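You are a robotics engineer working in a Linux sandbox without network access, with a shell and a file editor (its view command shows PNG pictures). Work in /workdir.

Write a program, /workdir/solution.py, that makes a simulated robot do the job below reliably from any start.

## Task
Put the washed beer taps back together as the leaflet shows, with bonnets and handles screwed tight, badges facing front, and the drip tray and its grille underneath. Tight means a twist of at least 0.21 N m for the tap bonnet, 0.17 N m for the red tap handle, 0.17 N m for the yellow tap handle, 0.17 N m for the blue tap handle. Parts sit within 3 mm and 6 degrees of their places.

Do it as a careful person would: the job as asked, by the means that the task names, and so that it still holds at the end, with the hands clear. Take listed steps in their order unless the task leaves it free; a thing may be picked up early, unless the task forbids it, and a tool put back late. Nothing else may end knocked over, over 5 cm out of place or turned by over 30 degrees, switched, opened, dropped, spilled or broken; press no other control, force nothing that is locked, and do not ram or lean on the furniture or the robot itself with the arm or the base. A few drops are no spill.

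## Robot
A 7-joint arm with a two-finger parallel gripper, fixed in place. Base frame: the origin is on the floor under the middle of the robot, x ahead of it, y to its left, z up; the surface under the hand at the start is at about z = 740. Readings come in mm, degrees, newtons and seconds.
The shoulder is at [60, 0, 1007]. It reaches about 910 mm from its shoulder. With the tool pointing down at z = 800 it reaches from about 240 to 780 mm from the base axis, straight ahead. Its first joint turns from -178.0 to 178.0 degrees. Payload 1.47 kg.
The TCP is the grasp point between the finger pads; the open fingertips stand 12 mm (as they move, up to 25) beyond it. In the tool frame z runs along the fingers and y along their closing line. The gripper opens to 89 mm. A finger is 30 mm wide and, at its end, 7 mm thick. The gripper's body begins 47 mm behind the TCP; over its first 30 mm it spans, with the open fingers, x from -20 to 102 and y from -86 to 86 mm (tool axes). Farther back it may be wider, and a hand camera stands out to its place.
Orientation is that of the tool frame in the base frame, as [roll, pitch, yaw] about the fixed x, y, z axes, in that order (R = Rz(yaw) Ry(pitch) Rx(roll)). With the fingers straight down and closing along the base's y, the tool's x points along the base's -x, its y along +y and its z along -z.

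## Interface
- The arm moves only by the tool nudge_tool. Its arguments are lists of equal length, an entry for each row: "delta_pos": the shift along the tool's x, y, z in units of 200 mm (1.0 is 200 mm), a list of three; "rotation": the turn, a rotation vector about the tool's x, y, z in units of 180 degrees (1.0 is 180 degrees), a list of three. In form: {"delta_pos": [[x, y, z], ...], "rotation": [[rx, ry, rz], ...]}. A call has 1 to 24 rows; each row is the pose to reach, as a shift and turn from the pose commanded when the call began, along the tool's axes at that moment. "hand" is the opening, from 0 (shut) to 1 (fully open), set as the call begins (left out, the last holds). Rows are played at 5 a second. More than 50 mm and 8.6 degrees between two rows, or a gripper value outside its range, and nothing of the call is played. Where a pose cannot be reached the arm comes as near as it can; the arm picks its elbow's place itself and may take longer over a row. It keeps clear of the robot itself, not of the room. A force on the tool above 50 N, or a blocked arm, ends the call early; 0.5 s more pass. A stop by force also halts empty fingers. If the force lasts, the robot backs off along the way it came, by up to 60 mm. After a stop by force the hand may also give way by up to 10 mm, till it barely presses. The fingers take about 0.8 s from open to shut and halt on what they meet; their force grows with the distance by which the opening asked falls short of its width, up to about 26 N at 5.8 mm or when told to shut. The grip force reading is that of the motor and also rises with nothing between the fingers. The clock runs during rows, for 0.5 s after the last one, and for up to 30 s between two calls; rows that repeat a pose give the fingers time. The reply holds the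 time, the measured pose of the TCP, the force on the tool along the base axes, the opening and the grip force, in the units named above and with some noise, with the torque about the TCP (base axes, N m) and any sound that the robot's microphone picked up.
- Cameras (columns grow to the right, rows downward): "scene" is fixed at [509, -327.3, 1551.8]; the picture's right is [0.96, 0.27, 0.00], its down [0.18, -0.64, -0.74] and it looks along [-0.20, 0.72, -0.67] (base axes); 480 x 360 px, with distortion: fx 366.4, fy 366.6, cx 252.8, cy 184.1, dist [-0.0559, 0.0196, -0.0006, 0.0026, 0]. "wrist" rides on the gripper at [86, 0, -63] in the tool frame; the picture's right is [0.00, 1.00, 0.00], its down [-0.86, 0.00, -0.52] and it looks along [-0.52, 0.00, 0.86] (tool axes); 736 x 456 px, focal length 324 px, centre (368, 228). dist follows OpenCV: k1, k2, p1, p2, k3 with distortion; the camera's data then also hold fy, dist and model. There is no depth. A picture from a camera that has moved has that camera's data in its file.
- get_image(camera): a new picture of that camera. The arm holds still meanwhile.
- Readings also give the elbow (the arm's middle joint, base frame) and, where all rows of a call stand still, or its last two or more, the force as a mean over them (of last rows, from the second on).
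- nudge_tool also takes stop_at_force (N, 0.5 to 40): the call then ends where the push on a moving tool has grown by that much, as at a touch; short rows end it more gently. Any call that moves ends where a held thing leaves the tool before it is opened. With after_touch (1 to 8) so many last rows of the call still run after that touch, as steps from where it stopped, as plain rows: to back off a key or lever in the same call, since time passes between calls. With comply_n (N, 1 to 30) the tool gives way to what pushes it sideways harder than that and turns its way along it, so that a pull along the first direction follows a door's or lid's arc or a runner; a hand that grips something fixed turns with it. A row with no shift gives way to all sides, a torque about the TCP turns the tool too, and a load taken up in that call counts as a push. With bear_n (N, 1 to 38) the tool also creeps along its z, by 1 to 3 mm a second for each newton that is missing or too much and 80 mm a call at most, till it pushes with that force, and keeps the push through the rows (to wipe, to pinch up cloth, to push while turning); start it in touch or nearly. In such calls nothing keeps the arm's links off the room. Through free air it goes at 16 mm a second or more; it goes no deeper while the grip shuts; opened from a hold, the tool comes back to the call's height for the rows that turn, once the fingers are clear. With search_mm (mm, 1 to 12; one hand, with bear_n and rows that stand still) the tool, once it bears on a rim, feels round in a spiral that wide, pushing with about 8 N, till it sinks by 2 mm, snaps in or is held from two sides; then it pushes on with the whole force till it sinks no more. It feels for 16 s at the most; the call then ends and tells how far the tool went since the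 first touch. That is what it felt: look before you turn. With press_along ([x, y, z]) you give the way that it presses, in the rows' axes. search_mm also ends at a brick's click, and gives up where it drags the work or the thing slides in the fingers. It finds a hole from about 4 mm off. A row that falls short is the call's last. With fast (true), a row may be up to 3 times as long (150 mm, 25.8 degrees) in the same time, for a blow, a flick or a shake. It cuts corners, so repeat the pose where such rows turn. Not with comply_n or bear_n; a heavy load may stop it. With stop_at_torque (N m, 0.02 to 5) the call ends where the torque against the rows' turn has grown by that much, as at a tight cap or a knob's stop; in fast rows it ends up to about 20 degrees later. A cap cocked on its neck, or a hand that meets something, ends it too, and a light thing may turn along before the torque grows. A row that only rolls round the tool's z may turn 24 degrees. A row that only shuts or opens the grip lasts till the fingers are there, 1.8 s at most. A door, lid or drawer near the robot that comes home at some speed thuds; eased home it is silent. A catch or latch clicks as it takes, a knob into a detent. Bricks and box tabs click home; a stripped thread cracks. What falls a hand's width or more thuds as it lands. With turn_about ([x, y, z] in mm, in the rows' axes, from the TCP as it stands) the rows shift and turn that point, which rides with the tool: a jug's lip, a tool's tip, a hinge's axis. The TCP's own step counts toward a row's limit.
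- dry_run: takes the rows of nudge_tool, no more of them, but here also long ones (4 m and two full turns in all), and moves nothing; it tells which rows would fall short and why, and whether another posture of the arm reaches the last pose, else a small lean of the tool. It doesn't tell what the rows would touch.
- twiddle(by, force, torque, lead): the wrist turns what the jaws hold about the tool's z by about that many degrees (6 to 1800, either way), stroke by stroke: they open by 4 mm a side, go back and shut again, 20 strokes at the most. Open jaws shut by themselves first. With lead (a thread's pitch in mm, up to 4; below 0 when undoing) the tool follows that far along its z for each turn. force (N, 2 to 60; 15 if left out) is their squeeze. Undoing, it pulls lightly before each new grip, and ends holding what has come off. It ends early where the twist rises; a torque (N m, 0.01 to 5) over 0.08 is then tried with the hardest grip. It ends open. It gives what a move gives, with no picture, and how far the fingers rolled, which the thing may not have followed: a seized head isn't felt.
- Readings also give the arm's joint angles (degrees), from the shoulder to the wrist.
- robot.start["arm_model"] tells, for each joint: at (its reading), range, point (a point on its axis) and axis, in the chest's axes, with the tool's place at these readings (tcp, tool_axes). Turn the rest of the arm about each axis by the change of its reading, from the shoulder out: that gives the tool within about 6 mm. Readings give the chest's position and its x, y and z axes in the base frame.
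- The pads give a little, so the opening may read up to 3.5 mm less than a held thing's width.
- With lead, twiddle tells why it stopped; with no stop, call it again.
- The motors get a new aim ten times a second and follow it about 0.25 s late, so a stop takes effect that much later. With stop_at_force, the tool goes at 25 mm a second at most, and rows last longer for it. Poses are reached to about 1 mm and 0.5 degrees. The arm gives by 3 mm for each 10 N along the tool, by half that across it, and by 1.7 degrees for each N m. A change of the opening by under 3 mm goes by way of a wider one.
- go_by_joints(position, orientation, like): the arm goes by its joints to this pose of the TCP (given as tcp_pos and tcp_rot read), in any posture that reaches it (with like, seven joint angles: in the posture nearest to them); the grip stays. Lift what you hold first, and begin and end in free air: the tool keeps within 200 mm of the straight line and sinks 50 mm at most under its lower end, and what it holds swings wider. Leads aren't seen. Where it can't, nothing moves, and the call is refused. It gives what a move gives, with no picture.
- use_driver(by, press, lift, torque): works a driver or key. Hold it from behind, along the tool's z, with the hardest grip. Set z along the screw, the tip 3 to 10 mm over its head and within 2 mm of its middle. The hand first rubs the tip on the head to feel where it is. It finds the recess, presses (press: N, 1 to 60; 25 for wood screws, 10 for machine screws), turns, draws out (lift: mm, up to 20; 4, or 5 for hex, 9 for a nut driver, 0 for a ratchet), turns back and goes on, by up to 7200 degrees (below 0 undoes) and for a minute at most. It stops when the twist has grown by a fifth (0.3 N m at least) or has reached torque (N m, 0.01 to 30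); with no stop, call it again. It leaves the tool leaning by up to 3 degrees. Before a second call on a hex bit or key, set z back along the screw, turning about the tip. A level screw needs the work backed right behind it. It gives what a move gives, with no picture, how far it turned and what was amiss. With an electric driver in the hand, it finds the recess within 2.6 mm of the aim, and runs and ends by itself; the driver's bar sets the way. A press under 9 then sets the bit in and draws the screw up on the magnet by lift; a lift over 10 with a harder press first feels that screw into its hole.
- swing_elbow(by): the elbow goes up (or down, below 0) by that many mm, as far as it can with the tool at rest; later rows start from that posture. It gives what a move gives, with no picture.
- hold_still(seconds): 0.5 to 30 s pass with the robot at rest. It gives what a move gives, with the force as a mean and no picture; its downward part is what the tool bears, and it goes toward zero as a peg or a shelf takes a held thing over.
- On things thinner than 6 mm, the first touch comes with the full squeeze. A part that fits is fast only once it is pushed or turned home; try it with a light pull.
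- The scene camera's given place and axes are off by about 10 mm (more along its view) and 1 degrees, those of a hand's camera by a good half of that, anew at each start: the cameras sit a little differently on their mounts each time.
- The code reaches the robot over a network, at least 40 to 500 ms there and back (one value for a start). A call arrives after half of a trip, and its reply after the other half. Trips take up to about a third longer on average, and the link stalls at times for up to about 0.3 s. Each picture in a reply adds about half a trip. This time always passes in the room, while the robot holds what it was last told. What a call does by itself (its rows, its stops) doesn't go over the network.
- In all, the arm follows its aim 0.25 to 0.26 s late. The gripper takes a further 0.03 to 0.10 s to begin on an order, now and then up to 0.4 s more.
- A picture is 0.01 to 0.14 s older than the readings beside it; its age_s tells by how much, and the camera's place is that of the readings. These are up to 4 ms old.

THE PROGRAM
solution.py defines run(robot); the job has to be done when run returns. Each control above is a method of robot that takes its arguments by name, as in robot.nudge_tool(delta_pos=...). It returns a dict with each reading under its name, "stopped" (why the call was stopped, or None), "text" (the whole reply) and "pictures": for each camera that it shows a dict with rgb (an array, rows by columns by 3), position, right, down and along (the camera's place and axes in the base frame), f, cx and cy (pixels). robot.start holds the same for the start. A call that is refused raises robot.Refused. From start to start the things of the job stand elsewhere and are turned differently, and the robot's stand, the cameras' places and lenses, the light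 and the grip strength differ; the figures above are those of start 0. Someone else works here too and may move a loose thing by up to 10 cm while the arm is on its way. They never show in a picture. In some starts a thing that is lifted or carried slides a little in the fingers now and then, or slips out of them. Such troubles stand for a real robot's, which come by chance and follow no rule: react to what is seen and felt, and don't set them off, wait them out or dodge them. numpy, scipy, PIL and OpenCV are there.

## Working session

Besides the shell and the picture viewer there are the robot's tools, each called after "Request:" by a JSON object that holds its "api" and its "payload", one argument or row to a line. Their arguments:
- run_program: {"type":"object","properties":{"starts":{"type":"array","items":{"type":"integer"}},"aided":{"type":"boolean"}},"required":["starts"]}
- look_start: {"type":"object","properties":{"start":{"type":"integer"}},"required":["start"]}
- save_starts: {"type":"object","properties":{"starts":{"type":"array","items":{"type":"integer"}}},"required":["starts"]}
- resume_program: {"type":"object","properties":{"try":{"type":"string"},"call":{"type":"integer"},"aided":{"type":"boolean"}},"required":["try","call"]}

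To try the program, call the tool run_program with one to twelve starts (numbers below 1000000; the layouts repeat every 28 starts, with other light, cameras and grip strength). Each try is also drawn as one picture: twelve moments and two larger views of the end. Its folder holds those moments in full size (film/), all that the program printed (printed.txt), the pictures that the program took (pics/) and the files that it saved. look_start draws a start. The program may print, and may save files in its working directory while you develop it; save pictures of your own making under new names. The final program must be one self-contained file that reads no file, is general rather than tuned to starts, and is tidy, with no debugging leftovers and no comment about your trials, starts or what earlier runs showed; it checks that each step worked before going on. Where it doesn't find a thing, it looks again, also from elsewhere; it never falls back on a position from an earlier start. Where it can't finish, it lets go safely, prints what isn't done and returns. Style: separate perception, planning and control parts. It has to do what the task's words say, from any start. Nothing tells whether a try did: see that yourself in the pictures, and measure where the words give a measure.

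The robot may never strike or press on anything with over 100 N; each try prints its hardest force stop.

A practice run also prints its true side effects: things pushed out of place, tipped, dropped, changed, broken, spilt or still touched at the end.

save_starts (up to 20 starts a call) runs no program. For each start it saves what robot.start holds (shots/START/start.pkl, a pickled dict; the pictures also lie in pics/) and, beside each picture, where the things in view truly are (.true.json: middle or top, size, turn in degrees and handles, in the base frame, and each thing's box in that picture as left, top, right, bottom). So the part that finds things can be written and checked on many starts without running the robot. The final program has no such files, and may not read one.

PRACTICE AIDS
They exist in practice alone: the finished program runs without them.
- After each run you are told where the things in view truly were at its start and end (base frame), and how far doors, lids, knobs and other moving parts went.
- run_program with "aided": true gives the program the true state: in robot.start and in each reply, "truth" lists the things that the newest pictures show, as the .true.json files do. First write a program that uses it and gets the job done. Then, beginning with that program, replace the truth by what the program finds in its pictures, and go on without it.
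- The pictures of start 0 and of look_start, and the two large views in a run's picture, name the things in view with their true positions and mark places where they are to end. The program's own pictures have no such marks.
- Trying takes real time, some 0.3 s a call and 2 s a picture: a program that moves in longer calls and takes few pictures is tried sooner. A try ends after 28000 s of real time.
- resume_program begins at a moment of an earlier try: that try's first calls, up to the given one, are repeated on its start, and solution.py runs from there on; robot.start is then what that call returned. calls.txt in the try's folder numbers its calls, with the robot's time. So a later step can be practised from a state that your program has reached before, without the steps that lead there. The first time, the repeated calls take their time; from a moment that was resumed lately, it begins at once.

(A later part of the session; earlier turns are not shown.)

```bash
cd /workdir; cat src/90_run.py; cat src/65_grips.py
```

```text
# ======================================================================================
# The job
# ======================================================================================

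LOWER_PARTS = ("washer", "seal", "bonnet", "collar")
AFTER_BADGES = ([(kind, "blue") for kind in LOWER_PARTS + ("handle",)]
                + [(kind, tap) for tap in ("yellow", "red") for kind in LOWER_PARTS]
                + [("handle", "yellow"), ("handle", "red"), ("tray", "holder"), ("grille", "holder")])
MOST_TRIES = 10


def steps(scene):
    return [("badge", tap) for tap in plan_badges(scene)] + AFTER_BADGES


def do_step(hand, kind, tap):
    """Fit one part; returns None, or why that could not be done."""
    scene, fitter, trouble, reason = hand.scene, Fitter(hand, kind, tap), None, "no grip suits it"
    for _ in range(MOST_TRIES):
        try:
            if trouble:
                hand.recover(trouble, tap)
                trouble = None
            while scene.lost:
                fitter.find(scene.lost[-1])
                scene.lost.pop()
            if not fitter.thing:
                hand.fetch(kind, tap)
                if not fitter.place():
                    hand.set_down(tap)
                    continue
            fitter.finish()
            return None
        except (Trouble, hand.arm.robot.Refused) as problem:
            trouble, reason = problem, str(problem)
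            print(f"Setback with the {kind} ({tap}): {reason}.")
            note(hand.arm, f"TROUBLE {trouble} at {hand.scene.tower.inner(hand.arm.pose.point)}")
            spy(hand.arm, kind)
            if isinstance(trouble, Hopeless):
                break
    hand.let_go(trouble, tap)
    return reason


def do_steps(hand, undone):
    """Do these steps in their order, striking off each that is done and noting the reason if not."""
    blocked = set()
    for kind, tap in list(undone):
        undone[kind, tap] = "a part under it is not in place" if tap in blocked else do_step(hand, kind, tap)
        if undone[kind, tap] is None:
            del undone[kind, tap]
        elif kind != "badge":
            blocked.add(tap)


def run(robot):
    arm = Arm(robot)
    try:
        hand = Hand(arm, first_survey(arm))
        hand.look_elsewhere()
    except (Trouble, robot.Refused) as problem:
        print(f"Nothing is done: {problem}.")
        return
    undone = dict.fromkeys(steps(hand.scene))
    for _ in range(2):
        do_steps(hand, undone)
    hand.park()
    for (kind, tap), reason in undone.items():
        print(f"Not done: the {kind} ({tap}), because {reason}.")
    if not undone:
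        print("All parts are in place, and the bonnets and handles are tight.")
# ======================================================================================
# Planning: how to hold the things
# ======================================================================================

WIDTH = {"washer": 19.0, "seal": 19.0, "collar": 19.0, "bonnet": 30.0, "handle": 25.0, "badge": 58.0,
         "tray": TRAY_WALL, "grille": 2 * FIN_HALF[1]}
PLAY = {"washer": 12.0, "seal": 12.0, "collar": 12.0, "bonnet": 12.0, "handle": 14.0, "badge": 10.0,
        "tray": 20.0, "grille": 18.0}
HOVER = {"washer": 24.0, "seal": 24.0, "collar": 24.0, "bonnet": 34.0, "handle": 36.0, "badge": 55.0,
         "tray": 38.0, "grille": 32.0}
PITCHES = {"ring": (0, -10, -20, -30, -40, -44, -48, -51, -54, -58, -62), "bonnet": (0, -8, -16, -24, -34, -45, -55, -62),
           "handle": (0, -8, -16, -24, -32, -40, -50), "badge": (-30, -20, -40, -10, -50, -60), "tray": (0,),
           "grille": (-55, -50, -60)}
TURNING_PITCHES = (-62, -55, -45, -30, 0, 12, 20, 28, 36)
PAD_HALF, TIP_LIFT, TRAY_STAGE = 15.0, 1.5, 28.0


@dataclass
class Grip:
    """Where the tool shuts on a thing, how wide and from how high it comes, and what speaks against it."""
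    pose: Pose
    opening: float
    hover: float
    cost: float = 0.0


def pinch(point, yaw, pitch, width, along=0.0):
    """The pose with a point between the fingertips' edges, so far along them from their middles."""
    axes = Pose(point, yaw, pitch).axes
    return unwound(Pose(point - fingertip_depth(width) * axes[:, 2] - along * axes[:, 0], yaw, pitch))


def lowest_fingertip(pose, width):
    corners = [(x, y, fingertip_depth(width)) for x in (-PAD_HALF, PAD_HALF) for y in (-width / 2 - 7, width / 2 + 7)]
    return pose.frame.outer(corners)[:, 2].min()


def faces_robot(frame):
    """Whether a frame's -x side is the one that is nearer to the robot."""
    return abs(wrap(frame.yaw - azimuth(frame.origin))) < 90


def ring_grips(thing, pitch, cramped):
    width, opening, hover = WIDTH[thing.kind], WIDTH[thing.kind] + PLAY[thing.kind], HOVER[thing.kind]
    slope = np.radians(max(abs(pitch), 0.1))
    from_corner = np.clip(1.6 / np.tan(slope) - 0.9, 0.0, PAD_HALF)
    ways = [(TIP_LIFT, from_corner - PAD_HALF, opening, 0.0)]
    if cramped:
        ways = [(TIP_LIFT, from_corner - PAD_HALF, width + 7, 1.5),
                (PLATE_TOP + TIP_LIFT, from_corner - PAD_HALF, opening - 3, 14.0 - HEIGHT[thing.kind])]
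        ways += [(TIP_LIFT, along, opening - 3, 1.0) for along in (-10.0, 10.0) if pitch == 0]
    return [Grip(pinch(thing.frame.outer((lift + from_corner * np.sin(slope)) * UP), yaw, pitch, width, along),
                 wide, hover - 10 * cramped, cost)
            for lift, along, wide, cost in ways for yaw in range(0, 360, 5 if cramped else 10)]


def knob_grips(thing, pitch, cramped):
    """For a handle that stands, or a bonnet on either of its ends."""
    kind, width = thing.kind, WIDTH[thing.kind]
    height = {"bonnet": max(12.0, 5.0 + PAD_HALF * np.sin(np.radians(abs(pitch)))), "handle": 62.0}[kind]
    point = thing.middle + (height - HEIGHT[kind] / 2) * UP
    return [Grip(pinch(point, yaw, pitch, width), width + PLAY[kind] - 5 * cramped, HOVER[kind] - 10 * cramped, 1.5 * cramped)
            for yaw in range(0, 360, 10)]


def badge_grips(thing, pitch, cramped):
    """Across the disc, from the side of its face; if cramped, also along a slanted diameter."""
    level = pinch(np.zeros(3), 180, pitch, WIDTH["badge"])
    level = level.shifted(7.0 * level.axes[:, 2]).frame
    return [Grip(unwound(Pose.of(thing.frame @ Frame(BADGE_CENTRE * UP, turn_by([slant, 0, 0])) @ level, 0.0)),
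                 WIDTH["badge"] + PLAY["badge"], HOVER["badge"] - 25 * cramped, 0.05 * abs(slant) + 0.02 * abs(pitch + 30))
            for slant in (range(-40, 41, 10) if cramped else [0])]


def pan_grips(thing, pitch, cramped):
    """The tray by its front wall, the grille by one of its fins."""
    kind, frame, width = thing.kind, thing.frame, WIDTH[thing.kind]
    opening = width + PLAY[kind] - 10 * cramped
    if not faces_robot(frame):
        frame = frame @ Frame.flat(0, 0, 0, 180)
    if kind == "tray":
        wall = frame.outer((TRAY_WALL / 2 - TRAY_HALF[0], 0, 8.0))
        return [Grip(pinch(wall, frame.yaw + turn, pitch, width), opening, HOVER[kind]) for turn in (-90, 90)]
    corners = [frame.outer((-6, y, GRILLE_TOP + TIP_LIFT)) for y in (-FIN_Y, FIN_Y)]
    return [Grip(replace(pinch(corner, frame.yaw - 180, pitch, width, -PAD_HALF), bent_up=True), opening, HOVER[kind])
            for corner in corners]


def lying_grips(thing, pitch, cramped):
    """Across a thing that lies on its side, leaning along it, with the pads' low corners beside it."""
    kind, width = thing.kind, WIDTH[thing.kind]
    spot = thing.frame.outer({"handle": 64.0, "badge": BADGE_CENTRE}.get(kind, HEIGHT[kind] / 2) * UP)
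    rise = {"handle": 11.5, "badge": BADGE_HALF}.get(kind, width / 2) - TIP_LIFT
    slope, side = np.radians(max(abs(pitch), 0.1)), np.copysign(1.0, pitch)
    ahead, behind = min(rise / np.tan(slope), 2 * PAD_HALF * np.cos(slope)), rise * np.tan(slope)
    lifts = [0.0] + [lift for lift in (3.5, 7.0) if cramped and lift < rise - 0.5]
    slants, tilt = [0], np.eye(3)
    if kind == "badge":
        slants = range(-45, 46, 15)
        tilt = Rotation.align_vectors([np.sign(thing.frame.axes[2, 0]) * thing.frame.axes[:, 0]], [UP])[0].as_matrix()
    found = []
    for slant, end, lift in product(slants, (0, 180), lifts):
        yaw = bearing(thing.axis @ tilt) + slant + end
        level = pinch((lift - rise) * UP - side * (ahead - behind) / 2 * heading(yaw), yaw, pitch, width, side * PAD_HALF)
        found.append(Grip(unwound(Pose.of(Frame(spot, tilt) @ level.frame, 0.0)), width + 14 - 7 * cramped,
                          2 * rise + 18 - 8 * cramped, 0.4 * lift + 0.04 * abs(slant) + 1.5 * cramped))
    return found


def grips(thing, pitch, cramped=False):
    """Ways to hold a thing with this pitch; if cramped, ways that need less room."""
    if thing.lying:
        return lying_grips(thing, pitch, cramped)
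    kinds = {"bonnet": knob_grips, "handle": knob_grips, "badge": badge_grips, "tray": pan_grips, "grille": pan_grips}
    return kinds.get(thing.kind, ring_grips)(thing, pitch, cramped)


# ======================================================================================
# Planning: how to bring the things to their seats
# ======================================================================================

YAW_STEP, LONGEST_STROKE, SHORTEST_STROKE = 10, 180, 50
ENOUGH, STEEPEST = 7.0, 66.0


@dataclass
class Placing:
    """A tool pose with the part on its seat, and how far it can be screwed from there."""
    pose: Pose
    score: float
    stroke: float = 0.0


def for_a_while(items, seconds):
    """The items, for as long as the work on them has taken no more than so many seconds."""
    end = time.process_time() + seconds
    return takewhile(lambda _: time.process_time() < end, items)


def hold_of(thing, pose):
    """A thing's frame in the tool's frame.

    The pads square a round thing. Of a ring's two like ends, the one at the hand is its top.
    """
    held = replace(thing, frame=pose.frame.inverse() @ thing.frame)
    if thing.kind in RINGS + SCREWED:
        held = held.pointing(held.axis * [1, 0, 1])
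    return (held.reversed if thing.kind in RINGS and held.axis[2] > 0 else held).frame


def seating(seat, held, bent_up=False):
    """The tool pose that puts a held thing on a seat."""
    return unwound(Pose.of(seat @ held.inverse(), 0.0, bent_up))


def entry_height(kind):
    """How far over its seat a part is brought before it is lowered."""
    return {"badge": 32.0, "tray": 26.0, "grille": 22.0}.get(kind, STUD_TOP + 17.0 - SEAT[kind])


def plan_placing(scene, thing, tap, pose):
    """The best way to seat a thing that the tool holds from this pose, or None."""
    kind, held, seat = thing.kind, hold_of(thing, pose), scene.seat(thing.kind, tap)
    room = Room(scene.solids(thing, None if kind == "badge" else tap), scene.floor, WIDTH[kind] + PLAY[kind] / 2)
    if (seat @ held.inverse()).axes[2, 2] > -np.cos(np.radians(STEEPEST)):
        return None

    def clearance(seated):
        return min(ENOUGH, room.clearance(*(seated.raised(share * entry_height(kind)) for share in (0, 0.5, 1))))

    if kind in ("badge", "tray", "grille"):
        flip = 180.0 * (kind != "badge" and not faces_robot(thing.frame))
        seat = seat @ Frame.flat(-TRAY_STAGE * (kind == "tray"), 0, 0, flip)
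        options = [Placing(seated, clearance(seated)) for seated in (seating(seat, held, bent) for bent in (pose.bent_up, True))]
        return next((option for option in options if option.score > -1.5), None)

    middle = seating(seat, held)
    middle = middle.turned_about(seat.origin, azimuth(seat.origin) - 180 - middle.yaw)
    poses = [middle.turned_about(seat.origin, turn) for turn in range(170, -171, -YAW_STEP)]
    gaps = np.array([clearance(seated) for seated in poses])
    options = []
    for first, seated in enumerate(poses):
        if gaps[first] > 0.5:
            options.append(Placing(seated, gaps[first] - 0.004 * abs(seated.yaw - pose.yaw) - 6.0 * (kind in SCREWED)))
        for stroke in range(SHORTEST_STROKE, LONGEST_STROKE + 1, YAW_STEP) if kind in SCREWED else ():
            swept = gaps[first:first + stroke // YAW_STEP + 1]
            if len(swept) > stroke // YAW_STEP and swept.min() > 1.0:
                off_middle = abs(seated.yaw - stroke / 2 - middle.yaw)
                options.append(Placing(seated, swept.min() / 2 + 0.025 * stroke - 0.002 * off_middle, stroke))
    return max(options, key=lambda option: option.score, default=None)


def lean_cost(thing, pitch):
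    if thing.lying or thing.kind in ("badge", "grille"):
        return 0.0
    return (0.12 if thing.kind in SCREWED else 0.06) * abs(pitch)


def free_grips(scene, thing, pitch, cramped):
    """The grips with this pitch that nothing is in the way of, the best first."""
    solids, found = scene.solids(thing) + thing.solids[1:] * (thing.kind == "badge"), []
    room = lru_cache(lambda opening: Room(solids, scene.floor, opening))
    for grip in grips(thing, pitch, cramped):
        gap = room(grip.opening).clearance(*(grip.pose.raised(share * grip.hover) for share in (0, 0.5, 1.1)))
        if gap > 0.3 and lowest_fingertip(grip.pose, WIDTH[thing.kind]) > scene.floor + 0.3:
            posture = Posture.of(grip.pose)
            strain = 0.004 * abs(posture.twist + 60) + 0.1 * max(posture.stretch - 620, 0)
            squeeze = max(ENOUGH - gap, 0) + 0.05 * np.clip(20 - room(grip.opening).headroom(grip.pose), 0, 30)
            misses = sum(abs(wrap(missed.yaw - grip.pose.yaw, 180)) < 2 * near and abs(missed.pitch - grip.pose.pitch) < near
                         for missed in thing.missed_grips for near in (1, 12))
            found.append(replace(grip, cost=grip.cost + squeeze + strain + lean_cost(thing, pitch) + 4.0 * misses))
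    return sorted(found, key=lambda grip: grip.cost)


def plan_transfer(scene, thing, tap):
    """The best grip for taking a loose thing straight to its seat, or None."""
    kind, best = thing.kind, None
    if kind == "bonnet" and thing.axis[2] < -0.7:
        return None
    for cramped in (False, True):
        for pitch in TURNING_PITCHES if thing.lying else PITCHES["ring" if kind in RINGS else kind]:
            if best and best.cost < lean_cost(thing, pitch) + 1.0 + 4.0 * cramped:
                break
            alike = not thing.lying and kind in RINGS + SCREWED
            for grip in free_grips(scene, thing, pitch, cramped)[:1 if alike else None]:
                placing = plan_placing(scene, thing, tap, grip.pose)
                if placing:
                    grip.cost += max(ENOUGH - placing.score, 0) / 2 + 3.0 * (placing.pose.bent_up != grip.pose.bent_up)
                    best = grip if best is None or grip.cost < best.cost else best
    return best


def plan_regrip(scene, thing, tap):
    """The best way to take hold of a part that is on its stud, and to turn it if it is screwed; or None."""
    options = []
    for pitch in PITCHES["ring"][:2] if thing.kind in RINGS else PITCHES[thing.kind][:5]:
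        placing = plan_placing(scene, thing, tap, grips(thing, pitch)[0].pose)
        if placing and (placing.stroke or thing.kind in RINGS):
            options.append(replace(placing, score=placing.score - 1.5 * lean_cost(thing, pitch)))
    return max(options, key=lambda option: option.score, default=None)


def plan_pusher(scene, tray):
    """The pose from which the shut fingertips push the tray home; it leans away from the spouts."""
    tower, room = scene.tower, Room(scene.solids(tray), scene.floor, 0.0)
    start = tower.outer((TRAY_X - TRAY_HALF[0] - TRAY_STAGE - 20, 0, 12 + fingertip_depth(0)))
    poses = [unwound(Pose(start, tower.yaw - 90, pitch, 15.0)) for pitch in (0, -12, 12, -20, 20, -28, 28)]
    return max(poses, key=lambda pose: min(1.0, room.clearance(pose, pose.raised(35), pose.shifted(33 * tower.axes[:, 0]))))


def plan_badges(scene):
    """The order of the badges in which they are least in each other's way."""
    @lru_cache
    def cost(colour, before):
        supposed = scene
        for other in before:
            for badge in supposed.loose("badge", other):
                supposed, _ = supposed.supposing(badge, scene.seat("badge", other), other)
        grip = next((plan_transfer(supposed, badge, colour) for badge in supposed.loose("badge", colour)), None)
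        return grip.cost if grip else 100.0

    return min(permutations(TAP_Y), key=lambda order: sum(cost(colour, frozenset(order[:i])) ** 2 for i, colour in enumerate(order)))


def stopovers(scene, thing, pose):
    """Tool poses at which a thing that is held from this pose rests on the bench or in its rack."""
    held = hold_of(thing, pose)
    upright = np.degrees(np.arctan2(-held.axes[0, 2], -held.axes[2, 2]))
    if thing.kind == "badge":
        yield from (seating(slot @ Frame.flat(0, 0, 0, flip), held) for slot in scene.free_slots(thing) for flip in (0, 180))
    balls = np.vstack([solid.balls(2.0) for solid in thing.body])
    for spot, quarter, yaw in product(scene.free_spots(thing), (0, 1, -1, 2), range(0, 360, 30)):
        tool = Pose(np.zeros(3), azimuth(spot) - 180 + wrap(yaw), wrap(upright + 90 * quarter))
        rest = replace(thing, frame=tool.frame @ held)
        stable = {"badge": rest.lying, "handle": rest.axis[2] > -0.5, "bonnet": True}.get(thing.kind, rest.lying or rest.axis[2] > 0)
        if stable and -64 < tool.pitch < 45:
            lowest = np.min(rest.frame.outer(balls[:, :3])[:, 2] - balls[:, 3])
            yield unwound(tool.shifted(spot - rest.middle * [1, 1, 0] - lowest * UP))


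def plan_stopover(scene, thing, tap, pose):
    """Where to set a held thing down, scored by how easily it then gets to its seat; or None."""
    held, options = hold_of(thing, pose), []
    load = [solid.within(held) for solid in thing.body if thing.kind in PANS]
    room = Room(scene.solids(thing), scene.floor, WIDTH[thing.kind] + 8, load)
    for rest in for_a_while(stopovers(scene, thing, pose), 8.0):
        gap = room.clearance(*(rest.raised(rise) for rise in (0.5, 20, 40)))
        if gap > 0.5:
            grip = plan_transfer(*scene.supposing(thing, rest.frame @ held), tap)
            options.append(Placing(rest, min(gap - ENOUGH, 0) - (grip.cost if grip else 50.0)))
            if options[-1].score > -9.0 or sum(option.score > -50 for option in options) > 3 or len(options) > 40:
                break
    return max(options, key=lambda option: option.score, default=None)


def plan_detour(scene, thing, tap):
    """A grip for moving or turning a thing that can't be taken straight to its seat, or None."""
    options = []
    for cramped, pitch in for_a_while(product((False, True), TURNING_PITCHES), 45.0):
        for grip in free_grips(scene, thing, pitch, cramped)[:2 if thing.lying else 1]:
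            stopover = plan_stopover(scene, thing, tap, grip.pose)
            options += [replace(grip, cost=grip.cost - stopover.score)] if stopover else []
        if any(grip.cost < 18.0 for grip in options):
            break
    return min(options, key=lambda grip: grip.cost, default=None)
```

```bash
cd /workdir; cat src/70_arm.py; cat src/75_hand.py
```

```text
# ======================================================================================
# Control: the arm
# ======================================================================================

ROW_SHIFT, ROW_TURN, ROW_ROLL, MOST_ROWS = 48.0, 8.2, 22.0, 24


class Trouble(Exception):
    """A step did not go as it should."""


class Slipped(Trouble):
    """What the hand held is no longer in it; tool is where the tool last was with it."""

    def __init__(self, tool):
        super().__init__("it slipped out of the fingers")
        self.tool = tool


class NoWay(Trouble):
    """No clear way leads to a pose."""


class Strained(Trouble):
    """The arm has got into a posture from which it does not reach."""


class Hopeless(Trouble):
    """Trying again would not help."""


class Drift:
    """Rows count from the pose last commanded, which is only roughly known after a stop.

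    This is a Kalman filter for that pose, fed with the readings at the ends of free moves.
    """
    AFTER_STOP, PER_MOVE, READING = (np.diag(np.repeat(spreads, 3)) ** 2 for spreads in ((1.0, 0.2), (0.15, 0.0), (1.0, 0.15)))

    def __init__(self):
        self.doubt = self.AFTER_STOP

    def corrected(self, aim, shift, tool):
        carry = np.eye(6)
        carry[:3, 3:] = np.radians(np.cross(shift, np.eye(3)))
        doubt = carry @ self.doubt @ carry.T + self.PER_MOVE
        gain = doubt @ np.linalg.inv(doubt + self.READING)
        change = gain @ np.append(tool.origin - aim.point, turn_vector(tool.axes @ aim.axes.T))
        self.doubt = doubt - gain @ doubt
        return Pose.of(Frame(aim.point + change[:3], turn_by(change[3:]) @ aim.axes), aim.yaw, aim.bent_up)


class Arm:
    """Moves the tool through poses in the base frame and takes pictures."""

    def __init__(self, robot):
        self.robot = robot
        self.mount = Mount()
        self.reading = robot.start
        self.aim, self.drift = Pose.of(self.tool, 0.0), Drift()
        self.load_width = 0.0

    @property
    def tool(self):
        axes = Rotation.from_euler("xyz", self.reading["tcp_rot"], degrees=True).as_matrix()
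        return Frame(np.array(self.reading["tcp_pos"], float), axes)

    @property
    def pose(self):
        return Pose.of(self.tool, self.aim.yaw, self.aim.bent_up)

    @property
    def opening(self):
        return float(self.reading["opening"])

    @property
    def force(self):
        return np.array(self.reading["force"], float)

    @property
    def stopped(self):
        """Why the last call ended early, if it did."""
        return self.reading["stopped"] or ""

    def play(self, poses, opening=None, **options):
        """Run one call through these poses; True if it got to their end."""
        start = self.aim.frame
        rows = [start.inverse() @ pose.frame for pose in poses]
        if opening is not None:
            options["hand"] = float(np.clip(opening / FULL_OPENING, 0.0, 1.0))
        reply = self.robot.nudge_tool(delta_pos=[(row.origin / 200).tolist() for row in rows],
                                      rotation=[(turn_vector(row.axes) / 180).tolist() for row in rows],
                                      **options)
        self.reading, self.aim = reply, poses[-1]
        done = not self.stopped and "out of reach" not in reply["text"]
        return self.check(done, start)

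    def check(self, arrived, start):
        """Take note of where a call has left the tool, and of whether its load is still there."""
        if not arrived:
            self.aim, self.drift = self.pose, Drift()
        just_now = "left the tool" in self.stopped
        if just_now or self.load_width and self.opening < self.load_width / 2:
            self.load_width = 0.0
            raise Slipped(self.tool if just_now else start)
        return arrived

    def rows_to(self, start, end, step):
        """Poses on the straight way between two poses, with a soft start and end."""
        shift = np.linalg.norm(end.point - start.point)
        lean = np.hypot(end.pitch - start.pitch, end.roll - start.roll)
        turn = abs(end.yaw - start.yaw)
        upright = max(abs(start.pitch), abs(start.roll), lean, shift) < 0.01
        length = max(shift / step, turn / ROW_ROLL if upright else (turn + lean) / ROW_TURN)
        ease = [0.3, 0.65] if length > 1.5 and step > 15 else []
        steps = np.array(ease + [1.0] * max(1, int(np.ceil(length - 2 * sum(ease)))) + ease[::-1])
        return [start.towards(end, share) for share in np.cumsum(steps) / steps.sum()]

    def go(self, *waypoints, step=ROW_SHIFT, rest=1, opening=None, **options):
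        """Go straight from waypoint to waypoint; True if nothing stopped the tool."""
        rows = []
        for waypoint in waypoints:
            rows += self.rows_to(rows[-1] if rows else self.aim, waypoint, step)
        rows += [waypoints[-1]] * rest
        while rows:
            count = sum(1 for _ in takewhile(lambda row: abs(row.yaw - self.aim.yaw) < 170, rows[:MOST_ROWS]))
            shift = rows[count - 1].point - self.aim.point
            if not self.play(rows[:count], opening, **options):
                return False
            if np.linalg.norm(shift) > 2.0 and np.linalg.norm(self.tool.origin - self.aim.point) < 12.0:
                self.aim = self.drift.corrected(self.aim, shift, self.tool)
            rows, opening = rows[count:], None
        return True

    def move(self, *waypoints, **options):
        """Like go, for ways that ought to be free."""
        if not self.go(*waypoints, **options):
            miss = np.linalg.norm(self.pose.point - waypoints[-1].point)
            if self.stopped:
                raise Trouble(f"a move was stopped {miss:.0f} mm short: {self.stopped}")
            if miss > 4.0:
                raise Strained(f"a move ended {miss:.0f} mm short")

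    def trim(self, goal, axes):
        """Take out, along some axes, the scatter with which a pose was reached; short moves add none."""
        for _ in range(2):
            miss = axes @ ((goal.point - self.tool.origin) @ axes)
            size = np.linalg.norm(miss)
            if size < 0.8 or not self.go(self.aim.shifted(miss * min(1.8 / size, 1.0)), stop_at_force=5):
                return

    def set_opening(self, opening):
        self.play([self.aim] * 2, opening)
        return self.opening

    def raise_elbow(self):
        """Bring the elbow back over the line from the shoulder to the wrist, if it has strayed."""
        side = heading(azimuth(Posture.of(self.aim).wrist) + 90)
        if abs((np.array(self.reading["elbow"]) - SHOULDER) @ side) > 45:
            self.reading = self.robot.swing_elbow(by=150)

    def jump(self, pose):
        """Go by the joints to a pose in free air."""
        angles = Rotation.from_matrix(pose.axes).as_euler("xyz", degrees=True)
        self.reading = self.robot.go_by_joints(position=pose.point.tolist(), orientation=angles.tolist(),
                                               like=[float(angle) for angle in Posture.of(pose).joints])
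        self.aim, self.drift = pose, Drift()
        miss = pose.frame.inverse() @ self.tool
        self.check(np.linalg.norm(miss.origin) < 3.0 and np.linalg.norm(turn_vector(miss.axes)) < 1.5, self.tool)

    def look(self):
        picture = self.robot.get_image(camera="wrist")["pictures"]["wrist"]
        return View(picture, self.tool, self.opening, self.mount)


# ======================================================================================
# Control: looking round, fetching and carrying
# ======================================================================================

# Tool poses in the tower's frame (point, yaw, pitch) from which the whole work place is seen.
SURVEY = [((-215, 30, 330), -30, 22), ((-270, 220, 330), -25, 10), ((-290, 290, 290), -5, 0),
          ((-230, -190, 330), -50, 0), ((-230, -260, 330), -130, -10), ((-60, -290, 310), -180, -28),
          ((-15, 0, 375), -180, -27), ((-150, 230, 320), -180, -20), ((-250, 130, 330), -270, 0),
          ((-110, -190, 330), -265, 22)]
# Turns of the hand and shifts to the left with which one spot is looked at, the most wanted first.
SIDES = [(70, 0), (0, 0), (-70, 0), (120, 0), (-120, 0), (70, -70), (-70, 70), (0, 110), (0, -110), (90, -140), (-90, 140)]
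SURE_RATING, LEAST_RATING = 0.64, 0.42

# Shifts along a seat's x and y, and turns about its z, with which a part that catches is tried again.
ROUND_NUDGES = [(*(radius * heading(angle))[:2], 0.0)
                for radius, angles in ((1.8, range(0, 360, 90)), (3.5, range(22, 360, 45))) for angle in angles]
BADGE_NUDGES = [sign * np.array(nudge) for nudge in ((0, 2.5, 0), (0, 0, 3), (1.5, 0, 0), (0, 4.5, 0), (0, 0, 6), (3, 0, 0))
                for sign in (1, -1)]


def within_reach(pose):
    """The pose, turned and drawn in as far as the arm needs."""
    for _ in range(40):
        posture = Posture.of(pose)
        if abs(posture.twist) > WIDEST_TWIST - 8:
            pose = replace(pose, yaw=pose.yaw + 4 * np.sign(posture.twist))
        elif posture.stretch > LONGEST_STRETCH - 18:
            pose = pose.shifted(-10 * heading(azimuth(pose.point)))
    return pose


def survey_poses(tower):
    return [within_reach(Pose(tower.outer(point), tower.yaw + yaw, pitch)) for point, yaw, pitch in SURVEY]


def first_survey(arm):
    """Find the tower from high up, look at the bench from all round it, and build the scene."""
    views, sightings = [], []
    for side in (20, 60, -25, 0, 40, -50):
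        pose = Pose(SHOULDER * [1, 1, 0] + 340 * heading(side) + (NOMINAL_BENCH_Z + 430) * UP, side - 40.0)
        (arm.move if views else arm.jump)(pose)
        views.append(arm.look())
        sightings.append(find_tower(views[-1]))
        if sightings[-1][1] > 0.75:
            break
    rough, score = max(sightings, key=lambda sighting: sighting[1])
    if score < 0.55:
        raise Trouble("the tower is nowhere to be seen")
    survey = survey_poses(rough)
    for pose in survey:
        arm.move(pose, rest=2)
        views.append(arm.look())
    calibrate(arm.mount, views)
    tower, support = refine_tower(views[-len(survey):], rough)
    if support < GOOD_SUPPORT:
        raise Trouble("the tower's place could not be measured")
    return Scene(tower, survey, views[-len(survey):])


class Hand:
    """Goes about the scene without touching it, takes things up and sets them down."""

    def __init__(self, arm, scene):
        self.arm, self.scene = arm, scene
        self.thing, self.held = None, None
        self.perch = arm.aim

    def room(self, opening):
        load = [solid.within(self.held) for solid in self.thing.body] if self.thing else []
        return Room(self.scene.solids(self.thing), self.scene.floor, opening, load)

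    def travel(self, goal, opening=None):
        arm = self.arm
        if goal.bent_up != arm.aim.bent_up:
            tower = self.scene.tower
            spot = tower.outer((-90, np.copysign(290, tower.inner(goal.point)[1] - 150), 280))
            switch = within_reach(unwound(Pose(spot, azimuth(spot) - 180, -15.0)))
            postures = [switch, replace(switch, pitch=-80.0, bent_up=True)]
            self.travel(postures[arm.aim.bent_up], opening)
            arm.jump(postures[goal.bent_up])
        way = self.room(max(arm.opening, opening or 0.0)).route(arm.aim, goal)
        if way is None:
            raise NoWay("there is no clear way")
        if len(way) > 1 and not self.thing:
            arm.move(way[0], opening=opening, rest=0)
            arm.raise_elbow()
            way, opening = way[1:], None
        arm.move(*way, opening=opening)
        arm.raise_elbow()
        self.perch = goal

    def back_off(self):
        """Go up again to where the last way through free air ended."""
        arm = self.arm
        if np.linalg.norm((self.perch.point - arm.aim.point)[:2]) < 80 and self.perch.point[2] > arm.aim.point[2]:
            arm.go(arm.aim.at_height(self.perch.point[2]), step=10.0, stop_at_force=20)

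    def lookouts(self, poses):
        """These poses, each drawn in and raised as far as is needed to be in reach and well clear."""
        room = self.room(FULL_OPENING)
        for pose in poses:
            raised = (within_reach(pose.raised(rise)) for rise in range(0, 200, 20))
            yield from islice((higher for higher in raised if room.clearance(higher) > 15), 1)

    def look_from(self, poses):
        arm, views = self.arm, []
        for pose in self.lookouts(poses):
            with suppress(NoWay):
                self.travel(pose)
                if arm.opening < FULL_OPENING - 5:
                    arm.set_opening(FULL_OPENING)
                views.append(arm.look())
        return views

    def look_around(self, point):
        """Pictures of a spot from three sides, from which nothing hides it if that can be."""
        back, above = azimuth(point) - 180, point + 170 * UP
        poses = self.lookouts(Pose(above - 20 * heading(back + turn) - aside * heading(back + 90), back + turn, -12.0)
                              for turn, aside in SIDES)
        poses = sorted(poses, key=lambda pose: not self.scene.in_sight(pose.frame.outer(CAMERA_IN_TOOL), point))
        return self.look_from(sorted(poses[:3], key=lambda pose: -pose.yaw))

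    def look_elsewhere(self):
        """Look for the missing things from other places than before."""
        shifts = self.scene.tower.axes @ np.array([[45, -45, -40], [-45, 45, -40]]).T
        for shift in shifts.T:
            if self.scene.missing():
                self.scene.take_stock(self.look_from([pose.shifted(shift) for pose in self.scene.survey]))

    def look_at(self, point):
        """Pictures of a point on the tower from both its sides."""
        back = azimuth(point) - 180
        return self.look_from([Pose(point + 50 * UP + 40 * heading(back), back + turn, -10.0) for turn in (100, -100)])

    def sightings(self, thing, seat):
        """Look for a lost thing further and further afield; yields where it may be, with a rating."""
        scene = self.scene
        last = thing.middle * [1, 1, 0] + scene.floor * UP
        over = thing.kind not in PANS and np.linalg.norm((last - seat.origin)[:2]) < 30
        close = self.look_at(seat.outer(HEIGHT[thing.kind] * UP)) if over else []
        if over and thing.kind not in RINGS:
            found, support = over_seat(thing, close, seat)
            yield found, support + 0.1
        close += self.look_around(last)
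        yield from scene.sight_standing(thing, close, scene.around(last, 140)) if close else ()
        yield from scene.sight(thing, close, last)
        wide = self.look_from(scene.survey)
        yield from scene.sight_standing(thing, wide, Plan(scene.tower, WORK_X, WORK_Y, 1.5))
        spots = scene.novelties(wide, last)
        print('      novelties', [scene.tower.inner(spot)[:2] for spot in spots])
        for spot in spots[:8]:
            yield from scene.sight(thing, wide + close + self.look_around(spot), spot)

    def search(self, thing, seat):
        """Take the first sure sighting of a lost thing, or else the best; False if none will do."""
        best, top = None, LEAST_RATING
        for found, rating in self.sightings(thing, seat):
            print('      sighting', found and (self.scene.tower.inner(found.middle), found.axis, self.scene.vacant(found)), f'{rating:.2f}')
            if found and self.scene.vacant(found):
                rating -= 0.15 * sum(np.linalg.norm(found.middle - place) < 10 for place in thing.false_places)
                best, top = (found, rating) if rating > top else (best, top)
                if top >= SURE_RATING:
                    break
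        if best:
            thing.frame, thing.confirmed = best.frame, np.linalg.norm(best.middle - thing.middle) < 3.0
            self.scene.things.append(thing)
        return bool(best)

    def choose(self, things, tap):
        """Of some things, the one that is easiest to get, and its grip."""
        for plan in (plan_transfer, plan_detour):
            options = [(thing, plan(self.scene, thing, tap)) for thing in things]
            options = [(thing, grip) for thing, grip in options if grip]
            if options:
                return min(options, key=lambda option: option[1].cost)
        doubtful = [thing for thing in things if not thing.false_places]
        for thing in doubtful:
            self.scene.lose(thing, checked=True)
        raise (Trouble if doubtful else Hopeless)("it is out of reach" if things else "it is nowhere to be seen")

    def look_again(self, thing):
        """Measure from three sides where a loose thing is; returns how far from its known place."""
        before = thing.middle
        if not self.scene.find_again(thing, self.look_around(before)):
            self.scene.lose(thing, checked=bool(thing.false_places or thing.lying))
            raise Trouble("it is no longer where it was")
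        return np.linalg.norm(thing.middle - before)

    def fetch(self, kind, tap):
        """Take up a part of this kind, after a last look at it from close by."""
        scene = self.scene
        if not scene.loose(kind, tap):
            self.look_elsewhere()
        if not scene.loose(kind, tap):
            self.search(Thing(kind, Frame(scene.survey[0].point, np.eye(3)), tap * (kind in COLOURED)), scene.seat(kind, tap))
        thing, grip = self.choose(scene.loose(kind, tap), tap)
        for _ in range(4):
            thing.missed_grips += (grip.pose,)
            self.travel(grip.pose.raised(grip.hover), grip.opening)
            hold = thing.frame.inverse() @ grip.pose.frame
            if scene.in_place(thing, self.arm.look()) or thing.confirmed:
                thing.confirmed = False
                return self.grasp(thing, replace(grip, pose=Pose.of(thing.frame @ hold, grip.pose.yaw, grip.pose.bent_up)))
            thing.missed_grips = thing.missed_grips[:-1]
            thing.confirmed = self.look_again(thing) < 3.0
            thing, grip = self.choose([thing], tap)
        raise Trouble("it does not keep still")

    def grasp(self, thing, grip):
        arm, pose = self.arm, grip.pose
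        arrived = arm.go(pose.raised(grip.hover - 3), pose.raised(3.0), pose, step=5.0, stop_at_force=5)
        note(arm, f"miss {pose.frame.inner(arm.pose.point)}")
        if not arrived and arm.pose.point[2] - pose.point[2] > 3.0:
            self.scene.lose(thing)
            raise Trouble("the fingers met something on their way down to it")
        arm.trim(pose, pose.axes[:, 1:2])
        width = arm.set_opening(0.0)
        if abs(width - WIDTH[thing.kind] + 0.5) > 2.2:
            arm.set_opening(max(grip.opening, width + 4))
            self.scene.lose(thing, checked=True)
            raise Trouble(f"the fingers shut to {width:.1f} mm on it")
        self.thing, self.held, thing.missed_grips = thing, hold_of(thing, pose), thing.missed_grips[:-1]
        self.held.origin[[0, 2]] += (pose.point - arm.pose.point) @ pose.axes[:, [0, 2]]
        arm.load_width = WIDTH[thing.kind]
        if not arm.go(pose.raised(1.1 * grip.hover), step=10.0, stop_at_force=12, rest=0):
            self.release(8)
            thing.missed_grips += (pose,)
            raise Trouble("it does not come free")

    def bring(self, plan, rise):
        """Carry the load to some height over where a plan wants the tool; the plan's result or None.

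        The load is looked at there, and the plan is made anew if it has moved in the fingers.
        """
        arm, thing = self.arm, self.thing
        for _ in range(3):
            thing.frame = arm.tool @ self.held
            placing = plan(arm.pose)
            if placing is None:
                return None
            self.travel(placing.pose.raised(rise))
            moved = in_fingers(replace(thing, frame=arm.tool @ self.held), arm.look())
            if moved is None:
                break
            self.held = arm.tool.inverse() @ moved
        return placing

    def lower(self, rest, force, below=8.0):
        """Lower the hand till it meets something; returns how high over the given pose it then is."""
        arm, slow, above = self.arm, rest.raised(5.0), rest.at_height(self.arm.aim.point[2] - 2.0)
        if above.point[2] < slow.point[2] + 1 or arm.go(above, slow, step=5.0, stop_at_force=force, rest=0):
            arm.go(rest.raised(-below), step=2.5, stop_at_force=force)
        return arm.pose.point[2] - rest.point[2]

    def feel_in(self, seated, seat, slack, force, nudges):
        """Lower the load to its seat; returns how high over that it then is.

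        Where it catches more than slack too high, it is lowered again at the place to which the
        hand has given way, at the same place, and with each nudge round the deepest place so far.
        """
        arm, height = self.arm, self.lower(seated, force)
        trial, lowest, pending = seated, np.inf, []
        for _ in range(2 * len(nudges)):
            note(arm, f"{'rests' if height < slack else 'catches'} at {height:.1f} off {(arm.pose.point - seated.point) @ seat.axes[:, :2]} turn {trial.yaw - seated.yaw:.0f}")
            if height < lowest - 0.8:
                nudged = [trial.shifted(seat.axes @ (x, y, 0)).turned_about(seat.origin, turn) for x, y, turn in nudges]
                lowest, pending = height, [trial.shifted((arm.pose.point - trial.point) * [1, 1, 0]), trial, *nudged, trial]
            if height < slack or not pending:
                break
            trial = pending.pop(0)
            arm.move(arm.aim.raised(5.0), trial.at_height(arm.aim.point[2] + 5.0), step=4.0)
            height = self.lower(trial, force)
        return height

    def release(self, play):
        thing, self.thing = self.thing, None
        thing.frame, self.arm.load_width = self.arm.tool @ self.held, 0.0
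        self.arm.set_opening(WIDTH[thing.kind] + play)

    def set_down(self, tap):
        """Set the load down where it is easy to take up again, and see how it has come to rest."""
        thing = self.thing
        stopover = self.bring(lambda pose: plan_stopover(self.scene, thing, tap, pose), 35.0)
        if stopover is None:
            return self.lay_aside()
        rest = stopover.pose.frame @ self.held
        if thing.kind == "badge" and rest.axes[2, 2] > 0.9:
            self.feel_in(stopover.pose, rest, 4.0, 5, BADGE_NUDGES)
        else:
            self.lower(stopover.pose, 5, below=25.0)
        self.release(8)
        thing.frame, thing.missed_grips, thing.false_places = rest, (), ()
        if not thing.lying:
            thing.frame = thing.pointing(thing.axis * UP).frame
        self.back_off()
        self.look_again(thing)

    def lay_aside(self):
        """Lower the load onto a free part of the bench, however it hangs, and let go of it there."""
        thing = self.thing
        spot = next(iter(self.scene.free_spots(thing)), self.scene.survey[1].point * [1, 1, 0] + self.scene.floor * UP)
        low = Pose(spot + 20 * UP, azimuth(spot) - 180, -20.0)
        self.travel(low.raised(150))
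        self.lower(low, 5, below=0.0)
        self.release(12)
        self.scene.lose(thing)
        self.arm.move(low.raised(150))

    def straighten(self):
        """Rise out of a strained posture and take an easy one."""
        arm, high = self.arm, self.scene.floor + 430
        arm.go(arm.aim.at_height(high), stop_at_force=15)
        side = azimuth(arm.aim.point)
        self.perch = Pose(SHOULDER * [1, 1, 0] + 380 * heading(side) + high * UP, side - 180)
        arm.jump(self.perch)

    def recover(self, trouble, tap):
        """After some trouble, get the hand empty and into free air."""
        arm, thing = self.arm, self.thing
        if thing and isinstance(trouble, Slipped):
            thing.frame, thing.false_places, self.thing, arm.load_width = trouble.tool @ self.held, (), None, 0.0
            self.scene.lose(thing)
            arm.set_opening(WIDTH[thing.kind] + 6)
        self.back_off()
        if isinstance(trouble, Strained):
            self.straighten()
        if self.thing:
            self.set_down(tap)

    def let_go(self, trouble, tap):
        """When a step is given up, leave nothing in the hand."""
        for _ in range(3):
            try:
                return self.recover(trouble, tap)
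            except (Trouble, self.arm.robot.Refused) as problem:
                trouble = problem
        if self.thing:
            with suppress(Trouble):
                self.lower(self.arm.aim.at_height(self.scene.floor + 30), 5)
            self.scene.lose(self.thing)
            self.release(12)

    def park(self):
        """End high up and clear of everything."""
        try:
            self.travel(self.scene.survey[0], FULL_OPENING)
        except (Trouble, self.arm.robot.Refused):
            self.arm.go(self.arm.aim.raised(80), stop_at_force=5)
```

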